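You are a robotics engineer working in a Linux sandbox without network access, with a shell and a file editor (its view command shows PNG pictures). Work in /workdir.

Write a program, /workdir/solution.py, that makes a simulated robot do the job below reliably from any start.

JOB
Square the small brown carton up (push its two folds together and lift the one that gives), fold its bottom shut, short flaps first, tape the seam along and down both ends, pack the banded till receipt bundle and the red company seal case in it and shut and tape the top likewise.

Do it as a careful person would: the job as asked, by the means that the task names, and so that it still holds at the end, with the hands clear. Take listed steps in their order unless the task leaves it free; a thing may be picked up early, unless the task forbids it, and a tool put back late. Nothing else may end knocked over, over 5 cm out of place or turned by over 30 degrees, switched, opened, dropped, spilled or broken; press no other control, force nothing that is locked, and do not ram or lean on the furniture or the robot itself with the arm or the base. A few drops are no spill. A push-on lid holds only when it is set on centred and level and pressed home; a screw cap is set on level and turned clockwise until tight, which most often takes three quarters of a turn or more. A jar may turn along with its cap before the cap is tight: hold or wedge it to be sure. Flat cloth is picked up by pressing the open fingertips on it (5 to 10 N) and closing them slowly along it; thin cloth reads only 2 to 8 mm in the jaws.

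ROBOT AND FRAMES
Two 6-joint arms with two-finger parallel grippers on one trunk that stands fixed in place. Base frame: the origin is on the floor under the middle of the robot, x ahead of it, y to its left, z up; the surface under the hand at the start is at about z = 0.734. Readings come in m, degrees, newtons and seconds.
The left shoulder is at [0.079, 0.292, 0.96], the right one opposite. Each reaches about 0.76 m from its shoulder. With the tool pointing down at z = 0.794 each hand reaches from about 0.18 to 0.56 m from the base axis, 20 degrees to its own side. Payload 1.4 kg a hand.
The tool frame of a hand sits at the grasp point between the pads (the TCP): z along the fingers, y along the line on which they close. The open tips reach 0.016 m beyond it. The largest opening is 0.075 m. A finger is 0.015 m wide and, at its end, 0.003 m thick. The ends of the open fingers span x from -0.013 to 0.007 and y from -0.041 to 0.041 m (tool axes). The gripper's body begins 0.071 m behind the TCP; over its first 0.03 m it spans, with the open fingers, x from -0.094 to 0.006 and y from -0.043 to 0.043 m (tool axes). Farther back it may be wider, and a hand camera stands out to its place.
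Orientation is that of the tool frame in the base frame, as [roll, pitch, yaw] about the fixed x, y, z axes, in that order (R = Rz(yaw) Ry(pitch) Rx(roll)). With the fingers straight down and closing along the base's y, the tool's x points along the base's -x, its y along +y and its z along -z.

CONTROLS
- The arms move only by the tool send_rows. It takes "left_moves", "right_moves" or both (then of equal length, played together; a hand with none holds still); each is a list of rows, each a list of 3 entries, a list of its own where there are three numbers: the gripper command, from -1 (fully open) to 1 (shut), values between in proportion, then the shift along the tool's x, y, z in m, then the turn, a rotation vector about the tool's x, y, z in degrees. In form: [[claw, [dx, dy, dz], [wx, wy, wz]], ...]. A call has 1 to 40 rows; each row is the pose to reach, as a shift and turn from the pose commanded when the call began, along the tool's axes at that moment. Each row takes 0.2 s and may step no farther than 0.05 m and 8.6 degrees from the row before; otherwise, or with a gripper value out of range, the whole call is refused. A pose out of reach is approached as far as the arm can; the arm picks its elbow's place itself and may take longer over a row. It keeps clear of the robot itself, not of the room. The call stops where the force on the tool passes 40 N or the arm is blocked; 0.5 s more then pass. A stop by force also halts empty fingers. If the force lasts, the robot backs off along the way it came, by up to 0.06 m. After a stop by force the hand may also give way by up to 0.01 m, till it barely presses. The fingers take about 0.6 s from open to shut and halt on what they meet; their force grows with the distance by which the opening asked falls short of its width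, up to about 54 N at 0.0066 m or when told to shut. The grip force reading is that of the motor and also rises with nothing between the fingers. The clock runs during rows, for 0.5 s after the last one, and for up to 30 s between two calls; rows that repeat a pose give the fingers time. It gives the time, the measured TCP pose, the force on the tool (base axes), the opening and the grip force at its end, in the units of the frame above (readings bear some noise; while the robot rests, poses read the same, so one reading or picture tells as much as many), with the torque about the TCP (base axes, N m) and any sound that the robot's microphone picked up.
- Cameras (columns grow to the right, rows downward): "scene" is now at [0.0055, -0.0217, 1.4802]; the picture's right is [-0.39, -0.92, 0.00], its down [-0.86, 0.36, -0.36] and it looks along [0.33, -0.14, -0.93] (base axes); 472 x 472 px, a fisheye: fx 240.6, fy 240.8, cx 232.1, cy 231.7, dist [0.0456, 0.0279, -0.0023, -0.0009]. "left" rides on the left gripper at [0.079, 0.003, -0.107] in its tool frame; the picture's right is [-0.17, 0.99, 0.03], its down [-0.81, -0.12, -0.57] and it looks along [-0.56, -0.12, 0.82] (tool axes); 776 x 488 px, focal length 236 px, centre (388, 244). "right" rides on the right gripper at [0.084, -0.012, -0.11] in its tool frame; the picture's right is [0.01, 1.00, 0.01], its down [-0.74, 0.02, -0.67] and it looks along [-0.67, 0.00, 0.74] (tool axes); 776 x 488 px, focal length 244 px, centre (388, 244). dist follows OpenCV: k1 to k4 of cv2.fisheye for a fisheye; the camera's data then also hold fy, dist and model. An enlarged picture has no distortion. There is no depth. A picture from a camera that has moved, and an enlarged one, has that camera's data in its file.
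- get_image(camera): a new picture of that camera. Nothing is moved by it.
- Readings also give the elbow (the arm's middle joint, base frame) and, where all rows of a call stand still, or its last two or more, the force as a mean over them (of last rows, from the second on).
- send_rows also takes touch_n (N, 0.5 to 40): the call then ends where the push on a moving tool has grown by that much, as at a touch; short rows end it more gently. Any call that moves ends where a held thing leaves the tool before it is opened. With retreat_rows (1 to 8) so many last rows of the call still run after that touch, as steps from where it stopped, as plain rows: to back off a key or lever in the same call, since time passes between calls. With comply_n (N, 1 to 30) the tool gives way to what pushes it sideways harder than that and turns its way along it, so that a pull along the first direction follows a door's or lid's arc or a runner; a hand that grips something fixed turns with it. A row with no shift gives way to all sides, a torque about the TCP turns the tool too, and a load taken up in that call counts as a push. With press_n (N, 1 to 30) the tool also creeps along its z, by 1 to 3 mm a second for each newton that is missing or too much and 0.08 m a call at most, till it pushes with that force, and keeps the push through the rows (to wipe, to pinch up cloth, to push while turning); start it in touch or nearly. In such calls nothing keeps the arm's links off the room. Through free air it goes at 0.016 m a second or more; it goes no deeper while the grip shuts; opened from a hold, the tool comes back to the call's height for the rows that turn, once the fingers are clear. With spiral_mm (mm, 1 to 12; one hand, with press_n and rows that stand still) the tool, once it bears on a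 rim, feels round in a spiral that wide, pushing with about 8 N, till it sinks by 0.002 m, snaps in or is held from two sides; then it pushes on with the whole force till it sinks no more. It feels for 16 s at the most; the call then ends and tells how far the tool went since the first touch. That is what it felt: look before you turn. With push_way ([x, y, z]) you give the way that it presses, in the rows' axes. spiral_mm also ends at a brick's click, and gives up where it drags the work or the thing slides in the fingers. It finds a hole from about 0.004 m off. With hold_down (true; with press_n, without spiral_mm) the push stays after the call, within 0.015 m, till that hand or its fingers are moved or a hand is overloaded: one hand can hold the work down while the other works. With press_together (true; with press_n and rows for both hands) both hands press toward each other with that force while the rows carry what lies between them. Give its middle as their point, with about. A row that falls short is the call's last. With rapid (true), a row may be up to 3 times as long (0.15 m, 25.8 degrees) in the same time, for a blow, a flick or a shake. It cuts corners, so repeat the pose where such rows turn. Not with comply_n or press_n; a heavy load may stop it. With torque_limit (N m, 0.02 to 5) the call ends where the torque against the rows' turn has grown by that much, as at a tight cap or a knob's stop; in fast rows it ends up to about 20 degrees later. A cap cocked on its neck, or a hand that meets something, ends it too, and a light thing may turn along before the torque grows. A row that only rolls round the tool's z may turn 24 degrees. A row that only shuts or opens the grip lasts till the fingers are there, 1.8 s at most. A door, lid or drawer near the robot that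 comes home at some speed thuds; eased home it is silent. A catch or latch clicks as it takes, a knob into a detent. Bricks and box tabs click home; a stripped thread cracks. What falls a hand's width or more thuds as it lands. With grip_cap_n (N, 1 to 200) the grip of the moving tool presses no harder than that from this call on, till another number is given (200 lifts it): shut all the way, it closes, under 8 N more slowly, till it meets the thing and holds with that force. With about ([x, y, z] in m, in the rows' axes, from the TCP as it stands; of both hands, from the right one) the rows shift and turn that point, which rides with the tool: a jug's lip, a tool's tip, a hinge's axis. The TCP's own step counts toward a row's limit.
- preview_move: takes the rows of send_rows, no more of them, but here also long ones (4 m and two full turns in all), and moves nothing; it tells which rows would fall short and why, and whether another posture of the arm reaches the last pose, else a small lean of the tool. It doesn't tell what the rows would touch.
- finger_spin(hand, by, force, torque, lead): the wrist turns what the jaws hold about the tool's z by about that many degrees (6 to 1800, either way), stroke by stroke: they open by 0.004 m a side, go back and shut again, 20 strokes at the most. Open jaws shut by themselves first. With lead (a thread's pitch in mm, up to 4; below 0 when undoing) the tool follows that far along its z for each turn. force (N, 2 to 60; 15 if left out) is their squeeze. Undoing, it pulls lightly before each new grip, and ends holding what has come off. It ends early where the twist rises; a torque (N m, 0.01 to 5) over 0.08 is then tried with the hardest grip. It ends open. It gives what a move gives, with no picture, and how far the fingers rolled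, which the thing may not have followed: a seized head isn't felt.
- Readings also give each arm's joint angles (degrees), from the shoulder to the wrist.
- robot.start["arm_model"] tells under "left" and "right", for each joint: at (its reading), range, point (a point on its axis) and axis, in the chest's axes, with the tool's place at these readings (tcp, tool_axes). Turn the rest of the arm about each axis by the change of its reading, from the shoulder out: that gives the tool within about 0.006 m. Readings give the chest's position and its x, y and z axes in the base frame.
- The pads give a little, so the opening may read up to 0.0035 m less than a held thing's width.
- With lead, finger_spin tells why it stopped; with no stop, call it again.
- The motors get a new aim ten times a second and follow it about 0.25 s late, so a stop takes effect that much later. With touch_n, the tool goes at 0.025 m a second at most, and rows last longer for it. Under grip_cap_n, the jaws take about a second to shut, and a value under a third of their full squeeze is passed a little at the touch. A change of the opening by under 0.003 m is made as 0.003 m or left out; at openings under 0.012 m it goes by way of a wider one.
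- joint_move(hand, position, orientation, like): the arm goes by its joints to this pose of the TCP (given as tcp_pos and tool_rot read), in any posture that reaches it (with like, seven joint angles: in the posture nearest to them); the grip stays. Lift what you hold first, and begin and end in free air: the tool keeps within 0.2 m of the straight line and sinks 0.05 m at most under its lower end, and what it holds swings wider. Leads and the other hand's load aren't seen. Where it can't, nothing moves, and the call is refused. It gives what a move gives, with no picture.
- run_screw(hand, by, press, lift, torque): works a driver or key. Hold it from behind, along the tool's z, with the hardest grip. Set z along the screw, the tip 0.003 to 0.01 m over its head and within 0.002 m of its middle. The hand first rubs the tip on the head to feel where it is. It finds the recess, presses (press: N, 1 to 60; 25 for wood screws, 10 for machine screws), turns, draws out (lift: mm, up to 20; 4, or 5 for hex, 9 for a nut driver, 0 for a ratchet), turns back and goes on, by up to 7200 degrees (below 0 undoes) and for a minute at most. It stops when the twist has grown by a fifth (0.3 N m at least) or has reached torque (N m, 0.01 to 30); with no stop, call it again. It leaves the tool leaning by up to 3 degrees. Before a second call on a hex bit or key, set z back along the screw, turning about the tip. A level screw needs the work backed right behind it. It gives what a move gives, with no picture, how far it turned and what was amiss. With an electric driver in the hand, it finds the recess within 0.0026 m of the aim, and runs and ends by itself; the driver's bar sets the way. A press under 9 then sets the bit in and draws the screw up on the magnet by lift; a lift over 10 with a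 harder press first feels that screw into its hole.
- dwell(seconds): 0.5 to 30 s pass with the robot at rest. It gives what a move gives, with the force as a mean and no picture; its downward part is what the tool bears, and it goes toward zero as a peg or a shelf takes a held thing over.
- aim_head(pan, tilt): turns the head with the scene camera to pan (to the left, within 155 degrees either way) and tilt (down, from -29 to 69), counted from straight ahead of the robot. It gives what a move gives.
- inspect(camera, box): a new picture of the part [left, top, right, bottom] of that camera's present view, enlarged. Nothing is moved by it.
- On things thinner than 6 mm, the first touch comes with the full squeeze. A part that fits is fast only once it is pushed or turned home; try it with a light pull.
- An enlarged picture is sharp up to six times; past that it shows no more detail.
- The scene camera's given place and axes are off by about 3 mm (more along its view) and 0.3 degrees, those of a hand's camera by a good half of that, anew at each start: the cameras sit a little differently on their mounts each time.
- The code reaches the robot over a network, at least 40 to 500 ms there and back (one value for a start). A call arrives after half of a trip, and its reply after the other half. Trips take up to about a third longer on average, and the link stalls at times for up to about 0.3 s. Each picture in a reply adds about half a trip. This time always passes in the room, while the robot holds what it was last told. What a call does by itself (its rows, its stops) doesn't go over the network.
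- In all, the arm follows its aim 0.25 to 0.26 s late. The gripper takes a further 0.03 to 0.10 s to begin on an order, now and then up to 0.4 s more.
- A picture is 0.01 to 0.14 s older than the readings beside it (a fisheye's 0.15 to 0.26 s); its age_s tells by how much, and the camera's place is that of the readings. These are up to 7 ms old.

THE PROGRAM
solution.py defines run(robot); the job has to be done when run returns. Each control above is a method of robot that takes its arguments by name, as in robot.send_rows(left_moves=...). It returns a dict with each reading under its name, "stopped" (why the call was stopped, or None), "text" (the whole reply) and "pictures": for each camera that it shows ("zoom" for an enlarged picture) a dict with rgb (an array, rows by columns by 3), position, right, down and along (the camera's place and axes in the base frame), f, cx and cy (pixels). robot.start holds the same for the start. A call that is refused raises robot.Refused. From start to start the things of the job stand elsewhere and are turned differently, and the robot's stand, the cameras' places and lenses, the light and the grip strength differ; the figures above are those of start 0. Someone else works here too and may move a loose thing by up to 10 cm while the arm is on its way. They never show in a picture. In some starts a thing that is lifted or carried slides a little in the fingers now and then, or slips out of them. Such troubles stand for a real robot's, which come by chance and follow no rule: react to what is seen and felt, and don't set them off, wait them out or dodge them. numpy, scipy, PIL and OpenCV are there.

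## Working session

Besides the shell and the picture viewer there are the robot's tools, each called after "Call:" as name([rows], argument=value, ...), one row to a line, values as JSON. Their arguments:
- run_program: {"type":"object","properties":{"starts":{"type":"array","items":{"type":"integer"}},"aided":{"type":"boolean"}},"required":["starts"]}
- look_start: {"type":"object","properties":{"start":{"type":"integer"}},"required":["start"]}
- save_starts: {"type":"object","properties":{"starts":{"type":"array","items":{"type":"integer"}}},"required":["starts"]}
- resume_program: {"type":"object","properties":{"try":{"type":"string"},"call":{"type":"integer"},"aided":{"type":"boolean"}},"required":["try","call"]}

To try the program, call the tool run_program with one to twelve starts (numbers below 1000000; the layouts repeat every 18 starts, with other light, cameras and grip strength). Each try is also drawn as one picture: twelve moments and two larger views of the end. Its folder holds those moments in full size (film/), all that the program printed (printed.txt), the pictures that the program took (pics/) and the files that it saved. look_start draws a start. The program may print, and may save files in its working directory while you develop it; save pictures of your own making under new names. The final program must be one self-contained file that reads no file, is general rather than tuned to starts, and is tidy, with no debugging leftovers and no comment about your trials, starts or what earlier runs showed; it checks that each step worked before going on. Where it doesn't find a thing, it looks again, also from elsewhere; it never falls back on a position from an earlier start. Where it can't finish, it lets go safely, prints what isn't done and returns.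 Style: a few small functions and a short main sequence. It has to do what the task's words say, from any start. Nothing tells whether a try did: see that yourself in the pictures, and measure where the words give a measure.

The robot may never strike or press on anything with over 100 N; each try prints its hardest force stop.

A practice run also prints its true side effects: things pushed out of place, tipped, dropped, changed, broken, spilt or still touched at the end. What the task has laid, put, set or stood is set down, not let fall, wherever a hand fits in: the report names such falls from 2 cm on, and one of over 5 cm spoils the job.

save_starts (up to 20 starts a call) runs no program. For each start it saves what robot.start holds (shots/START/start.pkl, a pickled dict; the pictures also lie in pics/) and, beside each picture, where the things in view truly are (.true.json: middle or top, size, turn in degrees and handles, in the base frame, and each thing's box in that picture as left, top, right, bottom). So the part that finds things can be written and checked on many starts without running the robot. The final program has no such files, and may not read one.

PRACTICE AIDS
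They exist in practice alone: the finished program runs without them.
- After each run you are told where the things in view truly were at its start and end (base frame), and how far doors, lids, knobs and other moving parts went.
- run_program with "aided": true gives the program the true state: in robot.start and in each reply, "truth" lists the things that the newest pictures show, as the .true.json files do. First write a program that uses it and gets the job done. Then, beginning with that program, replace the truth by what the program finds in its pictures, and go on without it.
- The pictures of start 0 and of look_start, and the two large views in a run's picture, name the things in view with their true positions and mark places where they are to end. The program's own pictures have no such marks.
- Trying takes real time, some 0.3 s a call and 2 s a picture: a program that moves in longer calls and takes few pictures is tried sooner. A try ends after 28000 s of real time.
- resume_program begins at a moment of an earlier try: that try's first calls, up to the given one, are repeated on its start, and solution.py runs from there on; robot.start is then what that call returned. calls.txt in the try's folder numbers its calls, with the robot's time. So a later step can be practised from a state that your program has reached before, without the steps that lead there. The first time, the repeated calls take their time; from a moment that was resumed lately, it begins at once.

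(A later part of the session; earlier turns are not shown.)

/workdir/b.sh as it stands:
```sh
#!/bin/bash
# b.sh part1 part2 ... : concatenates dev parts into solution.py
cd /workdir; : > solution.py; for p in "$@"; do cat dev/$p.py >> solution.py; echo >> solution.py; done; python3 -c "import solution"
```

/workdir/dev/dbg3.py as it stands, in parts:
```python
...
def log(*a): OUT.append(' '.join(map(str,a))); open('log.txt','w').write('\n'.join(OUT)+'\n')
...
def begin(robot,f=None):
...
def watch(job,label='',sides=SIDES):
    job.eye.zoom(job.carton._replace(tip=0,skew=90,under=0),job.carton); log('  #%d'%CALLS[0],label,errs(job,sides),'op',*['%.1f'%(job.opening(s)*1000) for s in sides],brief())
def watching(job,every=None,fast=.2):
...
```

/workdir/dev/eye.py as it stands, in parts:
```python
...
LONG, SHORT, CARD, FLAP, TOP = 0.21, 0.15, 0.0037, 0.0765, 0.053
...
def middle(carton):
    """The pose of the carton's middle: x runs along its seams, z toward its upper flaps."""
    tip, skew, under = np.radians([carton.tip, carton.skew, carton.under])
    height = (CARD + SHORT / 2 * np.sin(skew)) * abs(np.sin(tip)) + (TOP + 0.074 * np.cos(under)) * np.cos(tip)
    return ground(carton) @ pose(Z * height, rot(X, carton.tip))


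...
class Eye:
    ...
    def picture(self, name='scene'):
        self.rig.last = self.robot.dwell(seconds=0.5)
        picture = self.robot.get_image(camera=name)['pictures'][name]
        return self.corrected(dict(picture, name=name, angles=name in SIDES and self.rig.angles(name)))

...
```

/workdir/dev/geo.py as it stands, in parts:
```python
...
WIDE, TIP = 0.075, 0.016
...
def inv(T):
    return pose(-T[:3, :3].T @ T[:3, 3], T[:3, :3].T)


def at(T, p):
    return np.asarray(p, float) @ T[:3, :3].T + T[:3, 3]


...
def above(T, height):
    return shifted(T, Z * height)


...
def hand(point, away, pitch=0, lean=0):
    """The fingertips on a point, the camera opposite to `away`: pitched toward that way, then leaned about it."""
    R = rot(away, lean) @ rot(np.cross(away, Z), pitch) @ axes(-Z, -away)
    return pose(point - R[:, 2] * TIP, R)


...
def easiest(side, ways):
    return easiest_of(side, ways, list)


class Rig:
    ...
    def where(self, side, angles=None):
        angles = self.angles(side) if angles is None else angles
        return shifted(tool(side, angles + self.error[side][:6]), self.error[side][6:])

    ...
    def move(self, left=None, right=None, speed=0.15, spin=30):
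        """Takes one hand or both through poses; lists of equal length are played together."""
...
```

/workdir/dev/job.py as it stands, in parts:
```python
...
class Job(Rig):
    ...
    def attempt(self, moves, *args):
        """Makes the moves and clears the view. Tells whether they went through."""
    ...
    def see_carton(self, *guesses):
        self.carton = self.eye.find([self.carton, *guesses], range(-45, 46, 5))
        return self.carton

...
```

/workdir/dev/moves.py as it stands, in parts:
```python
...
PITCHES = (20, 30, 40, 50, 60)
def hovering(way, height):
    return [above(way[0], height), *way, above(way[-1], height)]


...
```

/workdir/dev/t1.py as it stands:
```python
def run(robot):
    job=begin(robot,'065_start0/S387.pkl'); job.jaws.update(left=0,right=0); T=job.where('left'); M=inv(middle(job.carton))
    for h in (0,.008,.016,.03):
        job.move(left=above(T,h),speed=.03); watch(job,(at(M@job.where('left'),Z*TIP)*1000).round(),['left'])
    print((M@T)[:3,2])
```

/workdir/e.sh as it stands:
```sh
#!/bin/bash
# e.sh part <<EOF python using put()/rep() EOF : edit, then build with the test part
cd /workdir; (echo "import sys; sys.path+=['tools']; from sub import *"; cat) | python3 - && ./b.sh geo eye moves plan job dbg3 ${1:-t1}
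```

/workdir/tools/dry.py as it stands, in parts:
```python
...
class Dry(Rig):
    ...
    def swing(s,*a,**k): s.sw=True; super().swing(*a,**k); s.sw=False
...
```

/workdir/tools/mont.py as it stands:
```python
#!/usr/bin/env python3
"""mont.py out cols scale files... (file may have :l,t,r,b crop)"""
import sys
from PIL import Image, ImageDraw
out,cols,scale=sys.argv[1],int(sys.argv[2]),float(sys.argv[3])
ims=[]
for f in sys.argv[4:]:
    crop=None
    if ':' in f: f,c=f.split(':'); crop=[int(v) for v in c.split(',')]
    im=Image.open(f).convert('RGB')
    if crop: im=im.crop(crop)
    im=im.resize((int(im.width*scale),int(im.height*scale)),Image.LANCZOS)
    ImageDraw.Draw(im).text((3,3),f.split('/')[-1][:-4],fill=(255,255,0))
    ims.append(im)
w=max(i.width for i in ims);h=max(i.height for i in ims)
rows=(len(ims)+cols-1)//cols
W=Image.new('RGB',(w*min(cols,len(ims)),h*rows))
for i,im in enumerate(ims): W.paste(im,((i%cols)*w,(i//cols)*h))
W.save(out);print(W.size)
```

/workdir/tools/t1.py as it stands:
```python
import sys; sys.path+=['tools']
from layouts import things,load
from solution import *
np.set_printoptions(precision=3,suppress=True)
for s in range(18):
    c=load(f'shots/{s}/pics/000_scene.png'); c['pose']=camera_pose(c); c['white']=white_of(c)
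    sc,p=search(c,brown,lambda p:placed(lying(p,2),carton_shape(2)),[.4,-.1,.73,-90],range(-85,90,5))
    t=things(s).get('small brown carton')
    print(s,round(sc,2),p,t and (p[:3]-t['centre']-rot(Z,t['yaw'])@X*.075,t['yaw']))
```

Call:
run_program(starts=[4,12,8], aided=true)

```text
start 4: the program ran to its end; ended at 750 s after 296 calls; force stops 1, the hardest at 40 N; side effects: returns tray was pushed out of place; picture: runs/068_start4/film.png
truly, at the start (base frame, m): small brown carton middle [0.373, -0.175, 0.742], turned -82.0 degrees; banded till receipt bundle middle [0.345, 0.079, 0.764], turned 97.0 degrees; small brown carton inside top [0.329, -0.182, 0.818], turned -82.0 degrees; red company seal case middle [0.454, 0.082, 0.757], turned -131.0 degrees; small brown carton left bottom flap middle [0.285, -0.157, 0.748], turned to 0.0 degrees (shut 90.0, open 0.0); small brown carton left wall middle [0.369, -0.146, 0.748], turned to 2.0 degrees (shut 90.0, open 0.0); small brown carton front bottom flap middle [0.285, -0.188, 0.742], turned to 0.0 degrees (shut 90.0, open 0.0); small brown carton back wall middle [0.394, -0.324, 0.751], turned to 178.0 degrees (shut 90.0, open 0.0); small brown carton back bottom flap middle [0.306, -0.336, 0.751], turned to 0.0 degrees (shut 90.0, open 0.0); small brown carton left top flap middle [0.453, -0.134, 0.748], turned to 0.0 degrees (shut 90.0, open 0.0); small brown carton front top flap middle [0.461, -0.163, 0.742], turned to 0.0 degrees (shut 90.0, open 0.0); small brown carton back top flap middle [0.482, -0.311, 0.751], turned to 0.0 degrees (shut 90.0, open 0.0); outgoing goods tray middle [0.393, 0.135, 0.746], turned -87.0 degrees; carton leaflet middle [0.715, -0.232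, 0.873], turned -86.0 degrees; red tape gun middle [0.458, -0.557, 0.769], turned -27.0 degrees
truly, at the end (base frame, m): small brown carton middle [0.471, 0.002, 0.874], turned -100.0 degrees; banded till receipt bundle middle [0.344, 0.138, 0.764], turned 111.0 degrees; red company seal case middle [0.449, 0.167, 0.757], turned -118.0 degrees; red tape gun middle [0.398, -0.663, 0.769], turned 18.0 degrees
truly, parts that move: small brown carton left bottom flap turns from 90 (shut) to 0 (open) degrees: 0 at the start, -0.5 to 161.5 on the way, 88.4 at the end; small brown carton left wall turns from 90 (shut) to 0 (open) degrees: 2 at the start, 2 to 135 on the way, 87.4 at the end; small brown carton front bottom flap turns from 90 (shut) to 0 (open) degrees: 0 at the start, -1.5 to 82.4 on the way, 28.7 at the end; small brown carton back wall turns from 90 (shut) to 0 (open) degrees: 178 at the start, 45 to 178 on the way, 92.6 at the end; small brown carton back bottom flap turns from 90 (shut) to 0 (open) degrees: 0 at the start, -13.9 to 77.3 on the way, 42.6 at the end; small brown carton left top flap turns from 90 (shut) to 0 (open) degrees: 0 at the start, -1.5 to 3.6 on the way, 1.5 at the end; small brown carton front top flap turns from 90 (shut) to 0 (open) degrees: 0 at the start, -1.1 to 3.7 on the way, 1.4 at the end; small brown carton back top flap turns from 90 (shut) to 0 (open) degrees: 0 at the start, -0.2 to 1.7 on the way, 1.3 at the end
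#51   !! ["right hand out of reach, approached as far as the arm can: row 8 (row 8: the arm would meet the robot's body; short by 0.01 m and 8.0 degrees)"] ['calibrate:1096', 'look_round:606', 'swing:243']
#199   !! ['stops so far: 1, the hardest at 40 N', 'stopped in row 21 (left hand): the force on the tool passed its limit at 40 N (the readings are from after the stop); the commanded pose is now the measured one'] ['attempt:1058', 'use_gun:1182', 'tape:878']
#207 use_gun: stopped in row 21 (left hand): the force on the tool passed its limit at 40 N (the readings are from after the stop); the commanded pose is now the measured one
#213   !! ['right hand out of reach, approached as far as the arm can: row 25 (row 25: joint 4 at its end (1 is at the shoulder); short by 0.007 m and 2.0 degrees)', 'stops so far: 1, the hardest at 40 N'] ['let_go:1072', 'park:262', 'swing:243']
#245   !! ['stops so far: 1, the hardest at 40 N', 'stopped in row 10 (left hand): the held thing left the tool; the commanded pose is now the measured one'] ['attempt:1058', 'use_gun:1182', 'tape:885']
#253 use_gun: stopped in row 10 (left hand): the held thing left the tool; the commanded pose is now the measured one
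#288 use_gun: a place is out of reach
#296 TROUBLE in 6 tape_seam 3 tries have failed

start 12: the program ran to its end; ended at 649 s after 284 calls; force stops 1, the hardest at 40 N; side effects: none; picture: runs/068_start12/film.png
truly, at the start (base frame, m): small brown carton middle [0.396, 0.0, 0.738], turned -90.0 degrees; banded till receipt bundle middle [0.459, 0.316, 0.761], turned 58.0 degrees; small brown carton inside top [0.352, 0.0, 0.815], turned -90.0 degrees; red company seal case middle [0.366, 0.337, 0.755], turned 81.0 degrees; red tape gun middle [0.381, -0.451, 0.765], turned 17.0 degrees; small brown carton right wall middle [0.397, -0.18, 0.741], turned to 2.0 degrees (shut 90.0, open 0.0); small brown carton right bottom flap middle [0.312, -0.18, 0.741], turned to -0.0 degrees (shut 90.0, open 0.0); small brown carton right top flap middle [0.482, -0.18, 0.741], turned to -0.0 degrees (shut 90.0, open 0.0); small brown carton back wall middle [0.397, -0.15, 0.747], turned to 178.0 degrees (shut 90.0, open 0.0); small brown carton back bottom flap middle [0.308, -0.15, 0.747], turned to 0.0 degrees (shut 90.0, open 0.0); small brown carton back top flap middle [0.486, -0.149, 0.747], turned to 0.0 degrees (shut 90.0, open 0.0); outgoing goods tray middle [0.437, 0.282, 0.742], turned 104.0 degrees
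truly, at the end (base frame, m): small brown carton middle [0.414, -0.031, 0.863], turned -92.0 degrees; banded till receipt bundle middle [0.459, 0.316, 0.761], turned 58.0 degrees; red company seal case middle [0.366, 0.337, 0.755], turned 81.0 degrees; red tape gun middle [0.383, -0.579, 0.765], turned 41.0 degrees; outgoing goods tray middle [0.437, 0.282, 0.742], turned 104.0 degrees
truly, parts that move: small brown carton right wall turns from 90 (shut) to 0 (open) degrees: 2 at the start, 2 to 134.8 on the way, 87.4 at the end; small brown carton right bottom flap turns from 90 (shut) to 0 (open) degrees: -0 at the start, -0 to 160.8 on the way, 88 at the end; small brown carton right top flap turns from 90 (shut) to 0 (open) degrees: -0 at the start, -0 to 1.1 on the way, 1.1 at the end; small brown carton back wall turns from 90 (shut) to 0 (open) degrees: 178 at the start, 45.2 to 178 on the way, 91.8 at the end; small brown carton back bottom flap turns from 90 (shut) to 0 (open) degrees: 0 at the start, -12.2 to 79.4 on the way, 41.2 at the end; small brown carton back top flap turns from 90 (shut) to 0 (open) degrees: 0 at the start, -0.8 to 1.8 on the way, -0.7 at the end; small brown carton left top flap turns from 90 (shut) to 0 (open) degrees: 0 at the start, -1.4 to 2.9 on the way, -1.2 at the end; small brown carton left wall turns from 90 (shut) to 0 (open) degrees: 2 at the start, 2 to 134.8 on the way, 88.2 at the end
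#213   !! ['stopped in row 15 (left hand): the held thing left the tool; the commanded pose is now the measured one'] ['attempt:1058', 'use_gun:1182', 'tape:894']
#218 use_gun: stopped in row 15 (left hand): the held thing left the tool; the commanded pose is now the measured one
#234 carry_gun: the right hand does not hold what it should
#245 carry_gun: the right hand does not hold what it should
#256 carry_gun: the right hand does not hold what it should
#267 carry_gun: the right hand does not hold what it should
#277   !! ['stops so far: 1, the hardest at 40 N', 'stopped in row 6 (right hand): the force on the tool passed its limit at 40 N (the readings are from after the stop); the commanded pose is now the measured one'] ['attempt:1058', 'carry_gun:1112', 'lift_gun:844']
#278 carry_gun: stopped in row 6 (right hand): the force on the tool passed its limit at 40 N (the readings are from after the stop); the commanded pose is now the measured one
#284 TROUBLE in 6 tape_seam 5 tries have failed

start 8: the program ran to its end; ended at 707 s after 274 calls; force stops 0; side effects: none; picture: runs/068_start8/film.png
truly, at the start (base frame, m): small brown carton middle [0.522, -0.103, 0.735], turned -100.0 degrees; banded till receipt bundle middle [0.523, 0.275, 0.758], turned 1.0 degrees; small brown carton inside top [0.478, -0.095, 0.811], turned -100.0 degrees; red company seal case middle [0.507, 0.179, 0.751], turned -95.0 degrees; small brown carton right bottom flap middle [0.406, -0.265, 0.737], turned to -0.0 degrees (shut 90.0, open 0.0); small brown carton back bottom flap middle [0.407, -0.234, 0.744], turned to 0.0 degrees (shut 90.0, open 0.0); small brown carton back wall middle [0.495, -0.25, 0.744], turned to 178.0 degrees (shut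 90.0, open 0.0); red tape gun middle [0.561, -0.521, 0.762], turned -3.0 degrees
truly, at the end (base frame, m): small brown carton middle [0.41, -0.023, 0.859], turned -93.0 degrees; banded till receipt bundle middle [0.523, 0.275, 0.758], turned 1.0 degrees; small brown carton inside top [0.486, -0.027, 0.904], turned -93.0 degrees; red company seal case middle [0.507, 0.179, 0.751], turned -95.0 degrees; red tape gun middle [0.39, -0.578, 0.762], turned 37.0 degrees
truly, parts that move: small brown carton right bottom flap turns from 90 (shut) to 0 (open) degrees: -0 at the start, -0.1 to 160.1 on the way, 88.6 at the end; small brown carton back bottom flap turns from 90 (shut) to 0 (open) degrees: 0 at the start, -13 to 78.5 on the way, 44.2 at the end; small brown carton back wall turns from 90 (shut) to 0 (open) degrees: 178 at the start, 45.5 to 178 on the way, 92.6 at the end; small brown carton front bottom flap turns from 90 (shut) to 0 (open) degrees: 0 at the start, -1.4 to 79.2 on the way, 29.6 at the end; small brown carton left bottom flap turns from 90 (shut) to 0 (open) degrees: 0 at the start, 0 to 162.3 on the way, 89.9 at the end; small brown carton left wall turns from 90 (shut) to 0 (open) degrees: 2 at the start, 2 to 134.5 on the way, 87.4 at the end; small brown carton front top flap turns from 90 (shut) to 0 (open) degrees: 0 at the start, -21.7 to 3.4 on the way, -7.2 at the end; small brown carton back top flap turns from 90 (shut) to 0 (open) degrees: 0 at the start, -0.2 to 6.1 on the way, -0.1 at the end
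#203   !! ['stopped in row 14 (left hand): the held thing left the tool; the commanded pose is now the measured one'] ['attempt:1058', 'use_gun:1182', 'tape:894']
#208 use_gun: stopped in row 14 (left hand): the held thing left the tool; the commanded pose is now the measured one
#224 carry_gun: the right hand does not hold what it should
#235 carry_gun: the right hand does not hold what it should
#246 carry_gun: the right hand does not hold what it should
#257 carry_gun: the right hand does not hold what it should
#268 carry_gun: the right hand does not hold what it should
#274 TROUBLE in 6 tape_seam 5 tries have failed
```

```bash
cd /workdir && cat > l.sh <<'E'
#!/bin/bash
# l.sh run from to : log lines between call numbers
awk -v a=${2:-0} -v b=${3:-9999} '{if (match($0,/#[0-9]+/)) n=substr($0,RSTART+1,RLENGTH-1)+0} n>=a && n<=b' /workdir/runs/$1*/log.txt | grep -v -E "still .* [0-2] mm|!!" | sed -E 's/\(0\.([0-9]+) (-?)0\.([0-9]+) 0\.[0-9]+/(\1 \2\3/; s/ +/ /g; s/ t90//' | cut -c1-170
E
chmod +x l.sh; ./l.sh 068_start8 0 235; for s in 4 12; do grep -E "place|survey" runs/068_start$s/log.txt | cut -c1-60; done
```

```text
 #12 see 0.98 (508 -176 -101 90 2 0 0 0 0 0) | 
 survey 0.91 (501 -176 -101) {'left': array([-0.283, 0.177, 0.751, 0.73 , 0.578, 2.962, 0.005, -0.003, 0.001]), 'right': array([ 0.105, 0.519, -0.025, 1.055, -0.433, -2.9
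 #67 see 0.81 (553 -517 -2) | 
 #68 see 1.00 (501 -177 -101 90 2 0 0 0 0 0) | 
 place -30 (430 -120 -46)
 place 3 (430 -120 -100)
 place 11 (440 -580 30)
 #69 see 0.79 (553 -517 -3) | 
 #80 see 0.88 (435 -582 30) | ([0.444, -0.587, 0.762], 29.0, 0)
=== #80 t=178 1 square_up
 #81 see 1.00 (501 -177 -101 90 2 0 0 0 0 0) | 
 #86 see 0.98 (468 -135 -92 90 2 0 0 0 0 0) | 
 #91 see 0.98 (448 -132 -106 90 2 0 0 0 0 0) | 
 #96 see 0.98 (439 -125 -103 90 2 0 0 0 0 0) | 
 #106 see 0.89 (439 -135 -104 90 65 0 0 0 0 0) | 
=== #106 t=261 2 stand
 #107 see 0.95 (439 -135 -103 90 64 0 0 0 0 0) | 
 #117 see 0.83 (438 -126 -44 0 58 -0 -0 -8 2 0) | 
=== #117 t=290 3 make_true
 #118 see 0.83 (439 -126 -44 0 58 -0 0 -8 2 0) | 
 #128 see 0.89 (424 -116 -45 0 88 1 1 -6 2 0) | 
=== #128 t=322 4 fold_short_flaps
 #129 see 0.89 (424 -117 -45 0 88 1 1 -6 2 0) | 
 #138 see 0.88 (429 -114 -44 0 85 1 0 -6 21 0) | 
 #147 see 0.90 (430 -124 -44 0 82 1 18 -6 21 0) | 
 tips [-99. -19. 9.] [ 90. -24. 6.] aim [-98. -23. 14.]
=== #153 t=394 5 fold_long_flaps
 #154 see 0.86 (426 -123 -49 0 87 -1 89 -8 94 0) | 
 #163 see 0.88 (432 -123 -46 0 87 -1 89 18 90 0) | 
 #172 see 0.89 (430 -124 -46 0 87 17 89 18 85 0) | FBF=17
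 tips [-14. 21. 63.] [-27. -20. 58.] aim [-18. 27. 53.]
=== #178 t=466 6 tape_seam
 #179 see 0.89 (435 -582 30) | ([0.444, -0.587, 0.762], 29.0, 0)
 #180 see 0.92 (428 -121 -46 0 87 40 85 40 86 0) | FBF=40
 heard rip
 heard snap
#208 use_gun: stopped in row 14 (left hand): the held thing left the tool; the commanded pose is now the measured one
 #215 see 0.37 (473 -066 -42 0 128 91 90 90 90 0) | 
 #218 see 0.77 (470 -030 -93 0 88 44 84 38 86 0) | 
 lane [ 0.05 0.04 0.02 -0.03 -0.29 -0.38 -0.2 -0.14 -0.05 -0.01 -0.02 -0.01 0. 0. 0. -0.02 -0.02 -0. -0.01 -0. -0. -0.29 -0.12]
 #220 see 0.88 (380 -570 29) | ([0.389, -0.575, 0.762], 28.0, 0)
#224 carry_gun: the right hand does not hold what it should
 #231 see 0.83 (381 -571 32) | ([0.389, -0.576, 0.762], 31.0, 0)
#235 carry_gun: the right hand does not hold what it should
 survey 0.88 (0.378 -0.254 0.742 -82) {'left': array([ 0.129
 place -30 (0.430 -0.120 0.742 -46)
 place 1 (0.430 -0.220 0.742 -90)
 place 12 (0.400 -0.660 0.742 20)
#288 use_gun: a place is out of reach
 survey 0.91 (0.391 -0.075 0.735 -90) {'left': array([-0.067
 place -30 (0.430 -0.120 0.735 -46)
 place 3 (0.430 -0.100 0.735 -100)
 place 10 (0.440 -0.580 0.735 40)
```

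View /workdir/runs/068_start8/film.png

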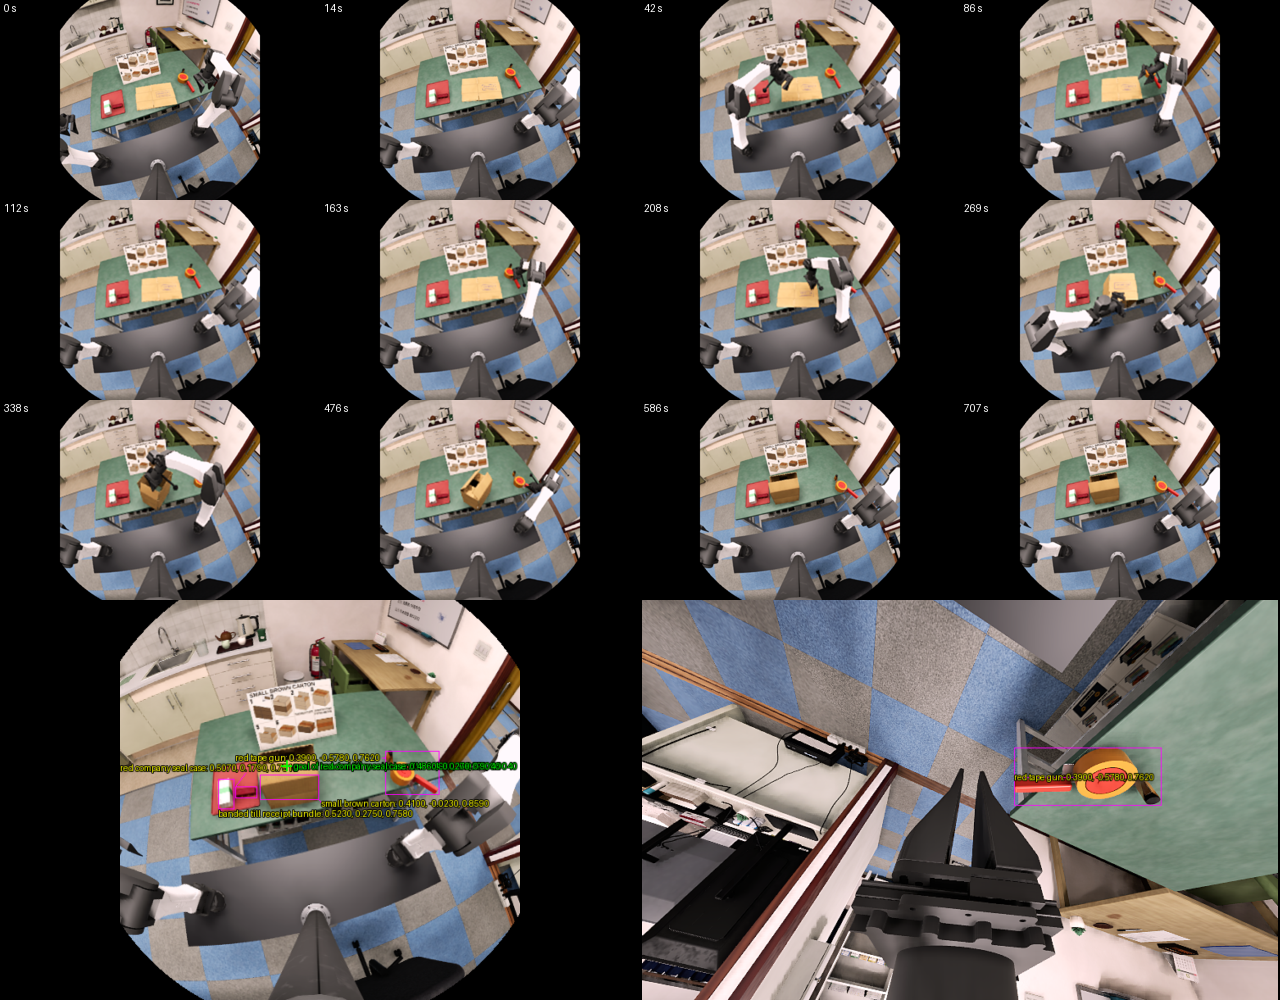

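```bash
cd /workdir && ./e.sh <<'E'
open('dev/t1.py','w').write('''def run(robot):
    job=begin(robot,'068_start8/S178.pkl'); watching(job,None,.16); job.attempt(use_gun,job.see_carton())
''')
E
python3 tools/easemap.py -44 2>&1 | tail -9
```

```text
  File "/workdir/tools/easemap.py", line 22, in <lambda>
    p=Carton(x,y,z,yaw,0,90); u=p._replace(under=90); m=lambda f: min(E(lambda r:f(r,c)) for c in (p,u))
                                                                                 ~^^^^^
  File "/workdir/tools/easemap.py", line 23, in <lambda>
    print('%.2f %.2f'%(x,y),fmt([E(lambda r:pack(r,Bundle(.4,.2,z),u,.01)),E(lambda r:tape(r,p)),E(lambda r:tape(r,u)),min(m(lambda r,c:crease(r,c,c,f)) for f in range(4)),m(lambda r,c:fold(r,c,(LEFT,RIGHT),165)),m(lambda r,c:fold(r,c,(BACK,FRONT),90)),E(lambda r:true_up(r,p._replace(skew=60),p))]))
                                                                                                                                                                                         ~~~~^^^^^^^^^^^^^^^^^^^^^^
  File "/workdir/solution.py", line 798, in fold
    raise Trouble('the flaps have not gone all the way')
solution.Trouble: the flaps have not gone all the way
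```

Call:
resume_program(try="068_start8", call=178, aided=true)

```text
start 8: the program ran to its end; ended at 595 s after 58 calls; force stops 0; side effects: none; picture: runs/069_start8/film.png
truly, at the start (base frame, m): small brown carton middle [0.522, -0.103, 0.735], turned -100.0 degrees; banded till receipt bundle middle [0.523, 0.275, 0.758], turned 1.0 degrees; small brown carton inside top [0.478, -0.095, 0.811], turned -100.0 degrees; red company seal case middle [0.507, 0.179, 0.751], turned -95.0 degrees; small brown carton right bottom flap middle [0.406, -0.265, 0.737], turned to -0.0 degrees (shut 90.0, open 0.0); small brown carton back bottom flap middle [0.407, -0.234, 0.744], turned to 0.0 degrees (shut 90.0, open 0.0); small brown carton back wall middle [0.495, -0.25, 0.744], turned to 178.0 degrees (shut 90.0, open 0.0); red tape gun middle [0.561, -0.521, 0.762], turned -3.0 degrees
truly, at the end (base frame, m): small brown carton middle [0.426, -0.031, 0.859], turned -87.0 degrees; banded till receipt bundle middle [0.523, 0.275, 0.758], turned 1.0 degrees; small brown carton inside top [0.503, -0.027, 0.904], turned -87.0 degrees; red company seal case middle [0.507, 0.179, 0.751], turned -95.0 degrees; red tape gun middle [0.391, -0.574, 0.762], turned 28.0 degrees
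truly, parts that move: small brown carton right bottom flap turns from 90 (shut) to 0 (open) degrees: -0 at the start, -0.1 to 160.1 on the way, 88.5 at the end; small brown carton back bottom flap turns from 90 (shut) to 0 (open) degrees: 0 at the start, -13 to 78.5 on the way, 44.3 at the end; small brown carton back wall turns from 90 (shut) to 0 (open) degrees: 178 at the start, 45.5 to 178 on the way, 92.4 at the end; small brown carton front bottom flap turns from 90 (shut) to 0 (open) degrees: 0 at the start, -1.4 to 79.2 on the way, 26.8 at the end; small brown carton left bottom flap turns from 90 (shut) to 0 (open) degrees: 0 at the start, 0 to 162.3 on the way, 89.3 at the end; small brown carton left wall turns from 90 (shut) to 0 (open) degrees: 2 at the start, 2 to 134.5 on the way, 87.6 at the end; small brown carton front top flap turns from 90 (shut) to 0 (open) degrees: 0 at the start, -21.8 to 3.4 on the way, -7.4 at the end; small brown carton back top flap turns from 90 (shut) to 0 (open) degrees: 0 at the start, -0.2 to 4.4 on the way, -0.1 at the end
#220   !! ['stopped in row 14 (left hand): the held thing left the tool; the commanded pose is now the measured one'] ['use_gun:1182', 'tape:894', 'move:1345']
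#228 use_gun: stopped in row 14 (left hand): the held thing left the tool; the commanded pose is now the measured one
```

```bash
cd /workdir && ./l.sh 069; d=runs/069_start8; tools/mont.py /tmp/m.png 4 0.7 $(ls -v $d/pics/*zoom.png | tail -n +5 | head -8)
```

```text
 #182 see 0.91 (428 -121 -46 0 87 40 85 39 86 0) | FBF=40
 #186 r e[ 0 0 -1] F[-1 -2 2] op 59.7 
 #189 r e[-10 3 -25] F[-1 0 -9] op 21.8 
 #194 l e[ 26 -40 41] F[ 0 -1 12] op 74.8 BBF=58 BTF=4 FBF=53 LBF=146 RBF=89 RW=90 [ 0.442 -0.096 0.863] y-56.0 t89
 #196 r e[ -9 -1 -30] F[11 -2 1] op 21.8 BBF=59 BTF=4 FBF=53 LBF=147 RBF=89 RW=90 [ 0.443 -0.096 0.863] y-56.0 t89
 #198 r e[ 17 -25 -23] F[ -2 -2 -10] op 21.8 BBF=61 BTF=4 FBF=56 LBF=153 RBF=89 RW=89 [ 0.441 -0.089 0.865] y-55.0 t89
 heard rip
 #200 r e[ -7 -1 -30] F[10 -4 3] op 21.8 BBF=61 BTF=4 FBF=56 LBF=153 RBF=89 RW=89 [ 0.441 -0.089 0.865] y-55.0 t89
 heard snap
 #202 r e[ 11 -23 -17] F[12 -5 2] op 21.8 BBF=61 BTF=4 FBF=56 LBF=153 RBF=89 RW=89 [ 0.441 -0.088 0.865] y-55.0 t89
 #204 l e[-4 -2 0] F[ 0 -1 -3] op 75.0 BBF=45 FBF=40 LBF=92 LW=87 RBF=89 [ 0.415 -0.063 0.859] y-62.0
 #206 l e[ 34 -46 109] F[ 1 0 24] op 13.8 BBF=44 FBF=18 LBF=89 RBF=89 RW=87 [ 0.505 -0.038 0.859] y-82.0
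 #209 r e[ -7 1 -27] F[ 0 -8 -7] op 21.8 BBF=44 FBF=19 LBF=89 RBF=89 RW=87 [ 0.504 -0.038 0.859] y-82.0
 #211 r e[ -3 4 -12] F[ 0 7 -3] op 21.8 BBF=44 FBF=19 LBF=89 RBF=89 RW=87 [ 0.504 -0.038 0.859] y-82.0
 #213 r e[ -1 3 -15] F[ 1 9 -4] op 21.8 BBF=44 FBF=19 LBF=89 RBF=89 RW=87 [ 0.504 -0.038 0.859] y-82.0
 #215 r e[ -7 -3 -24] F[ 0 -1 -10] op 21.8 BBF=44 FBF=19 LBF=89 RBF=89 RW=87 [ 0.504 -0.038 0.859] y-82.0
 #217 r e[ -9 -1 -30] F[-1 -8 -9] op 21.8 BBF=44 FBF=19 LBF=89 RBF=89 RW=87 [ 0.504 -0.038 0.859] y-82.0
 #219 r e[ -7 -5 -41] F[-10 1 -12] op 21.8 BBF=44 FBF=14 FTF=-22 LBF=89 RBF=89 RW=87 [ 0.529 -0.033 0.857] y-81.0 t88
 #222 l e[-1 -1 0] F[0 0 0] op 11.2 BBF=44 FBF=14 FTF=-8 LBF=89 RBF=89 RW=87 [ 0.511 -0.03 0.875] y-88.0
 #225 r e[-65 5 -2] F[ 2 -2 8] op 21.8 BBF=44 FBF=14 FTF=-8 LBF=89 RBF=89 RW=87 [ 0.511 -0.029 0.875] y-88.0
 #228 r e[-69 -1 -18] F[-2 1 -4] op 59.8 BBF=44 FBF=14 FTF=-8 LBF=89 RBF=89 RW=87 [ 0.511 -0.03 0.875] y-88.0
#228 use_gun: stopped in row 14 (left hand): the held thing left the tool; the commanded pose is now the measured one
 #231 l e[ 5 2 -3] F[-1 -1 -5] op 23.3 BBF=44 FBF=27 FTF=-7 LBF=89 RBF=88 RW=88 [ 0.503 -0.03 0.859] y-87.0
 #234 r e[-56 4 -8] F[ 0 2 -5] op 71.7 BBF=44 FBF=27 FTF=-7 LBF=89 RBF=88 RW=88 [ 0.503 -0.03 0.859] y-87.0
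(1320, 660)
```

View /tmp/m.png

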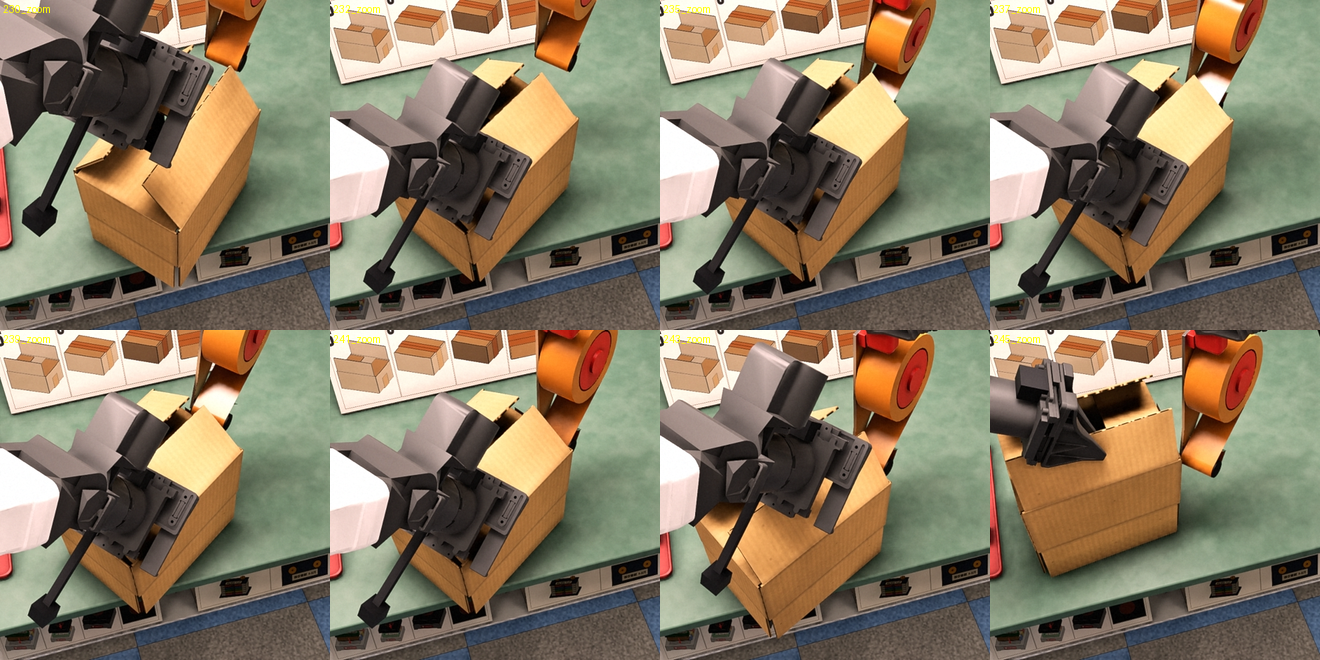

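```bash
cd /workdir && ./e.sh <<'E'
open('dev/t1.py','w').write('''def run(robot):
    job=begin(robot,'068_start8/S178.pkl'); c=job.see_carton(); M=middle(c); job.jaws['left']=WIDE
    before, across, _ = easiest('left', (hovering([M @ hand([-0.06, 0, TOP], X, pitch)], 0.09) for pitch in PITCHES[1:])); log((inv(M)@across)[:3,2])
    job.swing(left=before)
    for h in (.06,.048,.04,.032,.024,.016):
        job.move(left=above(across,h),speed=.05); job.eye.picture('left'); watch(job,(at(inv(M)@job.where('left'),Z*TIP)*1000).round(),['left'])
''')
E
```

```text
(no output)
```

Call:
resume_program(try="068_start8", call=178, aided=true)

```text
start 8: the program ran to its end; ended at 497 s after 29 calls; force stops 0; side effects: returns back bottom is still touched; picture: runs/070_start8/film.png
truly, at the start (base frame, m): small brown carton middle [0.522, -0.103, 0.735], turned -100.0 degrees; banded till receipt bundle middle [0.523, 0.275, 0.758], turned 1.0 degrees; small brown carton inside top [0.478, -0.095, 0.811], turned -100.0 degrees; red company seal case middle [0.507, 0.179, 0.751], turned -95.0 degrees; small brown carton right bottom flap middle [0.406, -0.265, 0.737], turned to -0.0 degrees (shut 90.0, open 0.0); small brown carton back bottom flap middle [0.407, -0.234, 0.744], turned to 0.0 degrees (shut 90.0, open 0.0); small brown carton back wall middle [0.495, -0.25, 0.744], turned to 178.0 degrees (shut 90.0, open 0.0); red tape gun middle [0.561, -0.521, 0.762], turned -3.0 degrees
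truly, at the end (base frame, m): small brown carton middle [0.393, -0.163, 0.859], turned -48.0 degrees; small brown carton inside top [0.451, -0.112, 0.904], turned -48.0 degrees; red company seal case middle [0.507, 0.179, 0.751], turned -95.0 degrees; small brown carton left bottom flap middle [0.406, -0.064, 0.906], turned to 89.4 degrees (shut 90.0, open 0.0); small brown carton front bottom flap middle [0.412, -0.147, 0.939], turned to 39.8 degrees (shut 90.0, open 0.0); small brown carton left wall middle [0.382, -0.035, 0.859], turned to 87.4 degrees (shut 90.0, open 0.0); small brown carton back bottom flap middle [0.487, -0.089, 0.926], turned to 65.3 degrees (shut 90.0, open 0.0); small brown carton right bottom flap middle [0.5, -0.165, 0.906], turned to 89.4 degrees (shut 90.0, open 0.0); small brown carton back wall middle [0.513, -0.066, 0.859], turned to 92.6 degrees (shut 90.0, open 0.0); small brown carton left top flap middle [0.382, -0.034, 0.774], turned to -0.9 degrees (shut 90.0, open 0.0); small brown carton front top flap middle [0.393, -0.163, 0.771], turned to -0.3 degrees (shut 90.0, open 0.0); small brown carton right wall middle [0.524, -0.195, 0.859], turned to 87.4 degrees (shut 90.0, open 0.0); outgoing goods tray middle [0.563, 0.235, 0.739], turned 178.0 degrees; red tape gun middle [0.444, -0.587, 0.762], turned 29.0 degrees
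truly, parts that move: small brown carton right bottom flap turns from 90 (shut) to 0 (open) degrees: -0 at the start, -0 to 89.4 on the way, 89.4 at the end; small brown carton back bottom flap turns from 90 (shut) to 0 (open) degrees: 0 at the start, 0 to 65.3 on the way, 65.3 at the end; small brown carton back wall turns from 90 (shut) to 0 (open) degrees: 178 at the start, 92.6 to 178 on the way, 92.6 at the end; small brown carton front bottom flap turns from 90 (shut) to 0 (open) degrees: 39.9 at the start, 39.8 to 39.9 on the way, 39.8 at the end; small brown carton left bottom flap turns from 90 (shut) to 0 (open) degrees: 89.4 at the start, 89.4 to 89.4 on the way, 89.4 at the end; small brown carton left wall turns from 90 (shut) to 0 (open) degrees: 87.4 at the start, 87.4 to 87.4 on the way, 87.4 at the end; small brown carton right wall turns from 90 (shut) to 0 (open) degrees: 87.4 at the start, 87.4 to 87.4 on the way, 87.4 at the end; small brown carton left top flap turns from 90 (shut) to 0 (open) degrees: -0.9 at the start, -0.9 to -0.9 on the way, -0.9 at the end
```

```bash
cd /workdir && ./l.sh 070; d=runs/070_start8; tools/mont.py /tmp/m.png 3 0.5 $(ls -v $d/pics/*left.png | tail -n 6)
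```

```text
 #182 see 0.92 (428 -121 -46 0 87 40 85 39 86 0) | FBF=40
[ 0.643 0. -0.766]
 #187 [-62. -4. 110.] l e[-4 -2 -2] F[ 2 -2 4] op 75.0 BBF=40 FBF=40 LBF=89 RBF=89 RW=87 [ 0.435 -0.12 0.859] y-46.0
 #191 [-58. -4. 104.] l e[-2 -5 3] F[ 2 -2 6] op 75.0 BBF=46 FBF=40 LBF=89 RBF=89 RW=87 [ 0.441 -0.12 0.859] y-47.0
 #195 [-56. -4. 99.] l e[ 0 -6 5] F[ 1 -2 5] op 75.0 BBF=51 FBF=40 LBF=89 RBF=89 RW=87 [ 0.445 -0.119 0.859] y-47.0
 #199 [-54. -4. 93.] l e[ 1 -7 8] F[ 0 -1 6] op 75.0 BBF=56 FBF=40 LBF=89 RBF=89 RW=87 [ 0.448 -0.117 0.859] y-48.0
 #203 [-53. -5. 89.] l e[ 1 -8 12] F[ 0 -2 6] op 75.0 BBF=60 FBF=40 LBF=89 RBF=89 RW=87 [ 0.451 -0.117 0.859] y-48.0
 #207 [-52. -5. 83.] l e[ 1 -8 13] F[ 0 -1 7] op 75.0 BBF=65 BTF=4 FBF=40 LBF=89 RBF=89 RW=87 [ 0.453 -0.115 0.859] y-48.0
(1164, 488)
```

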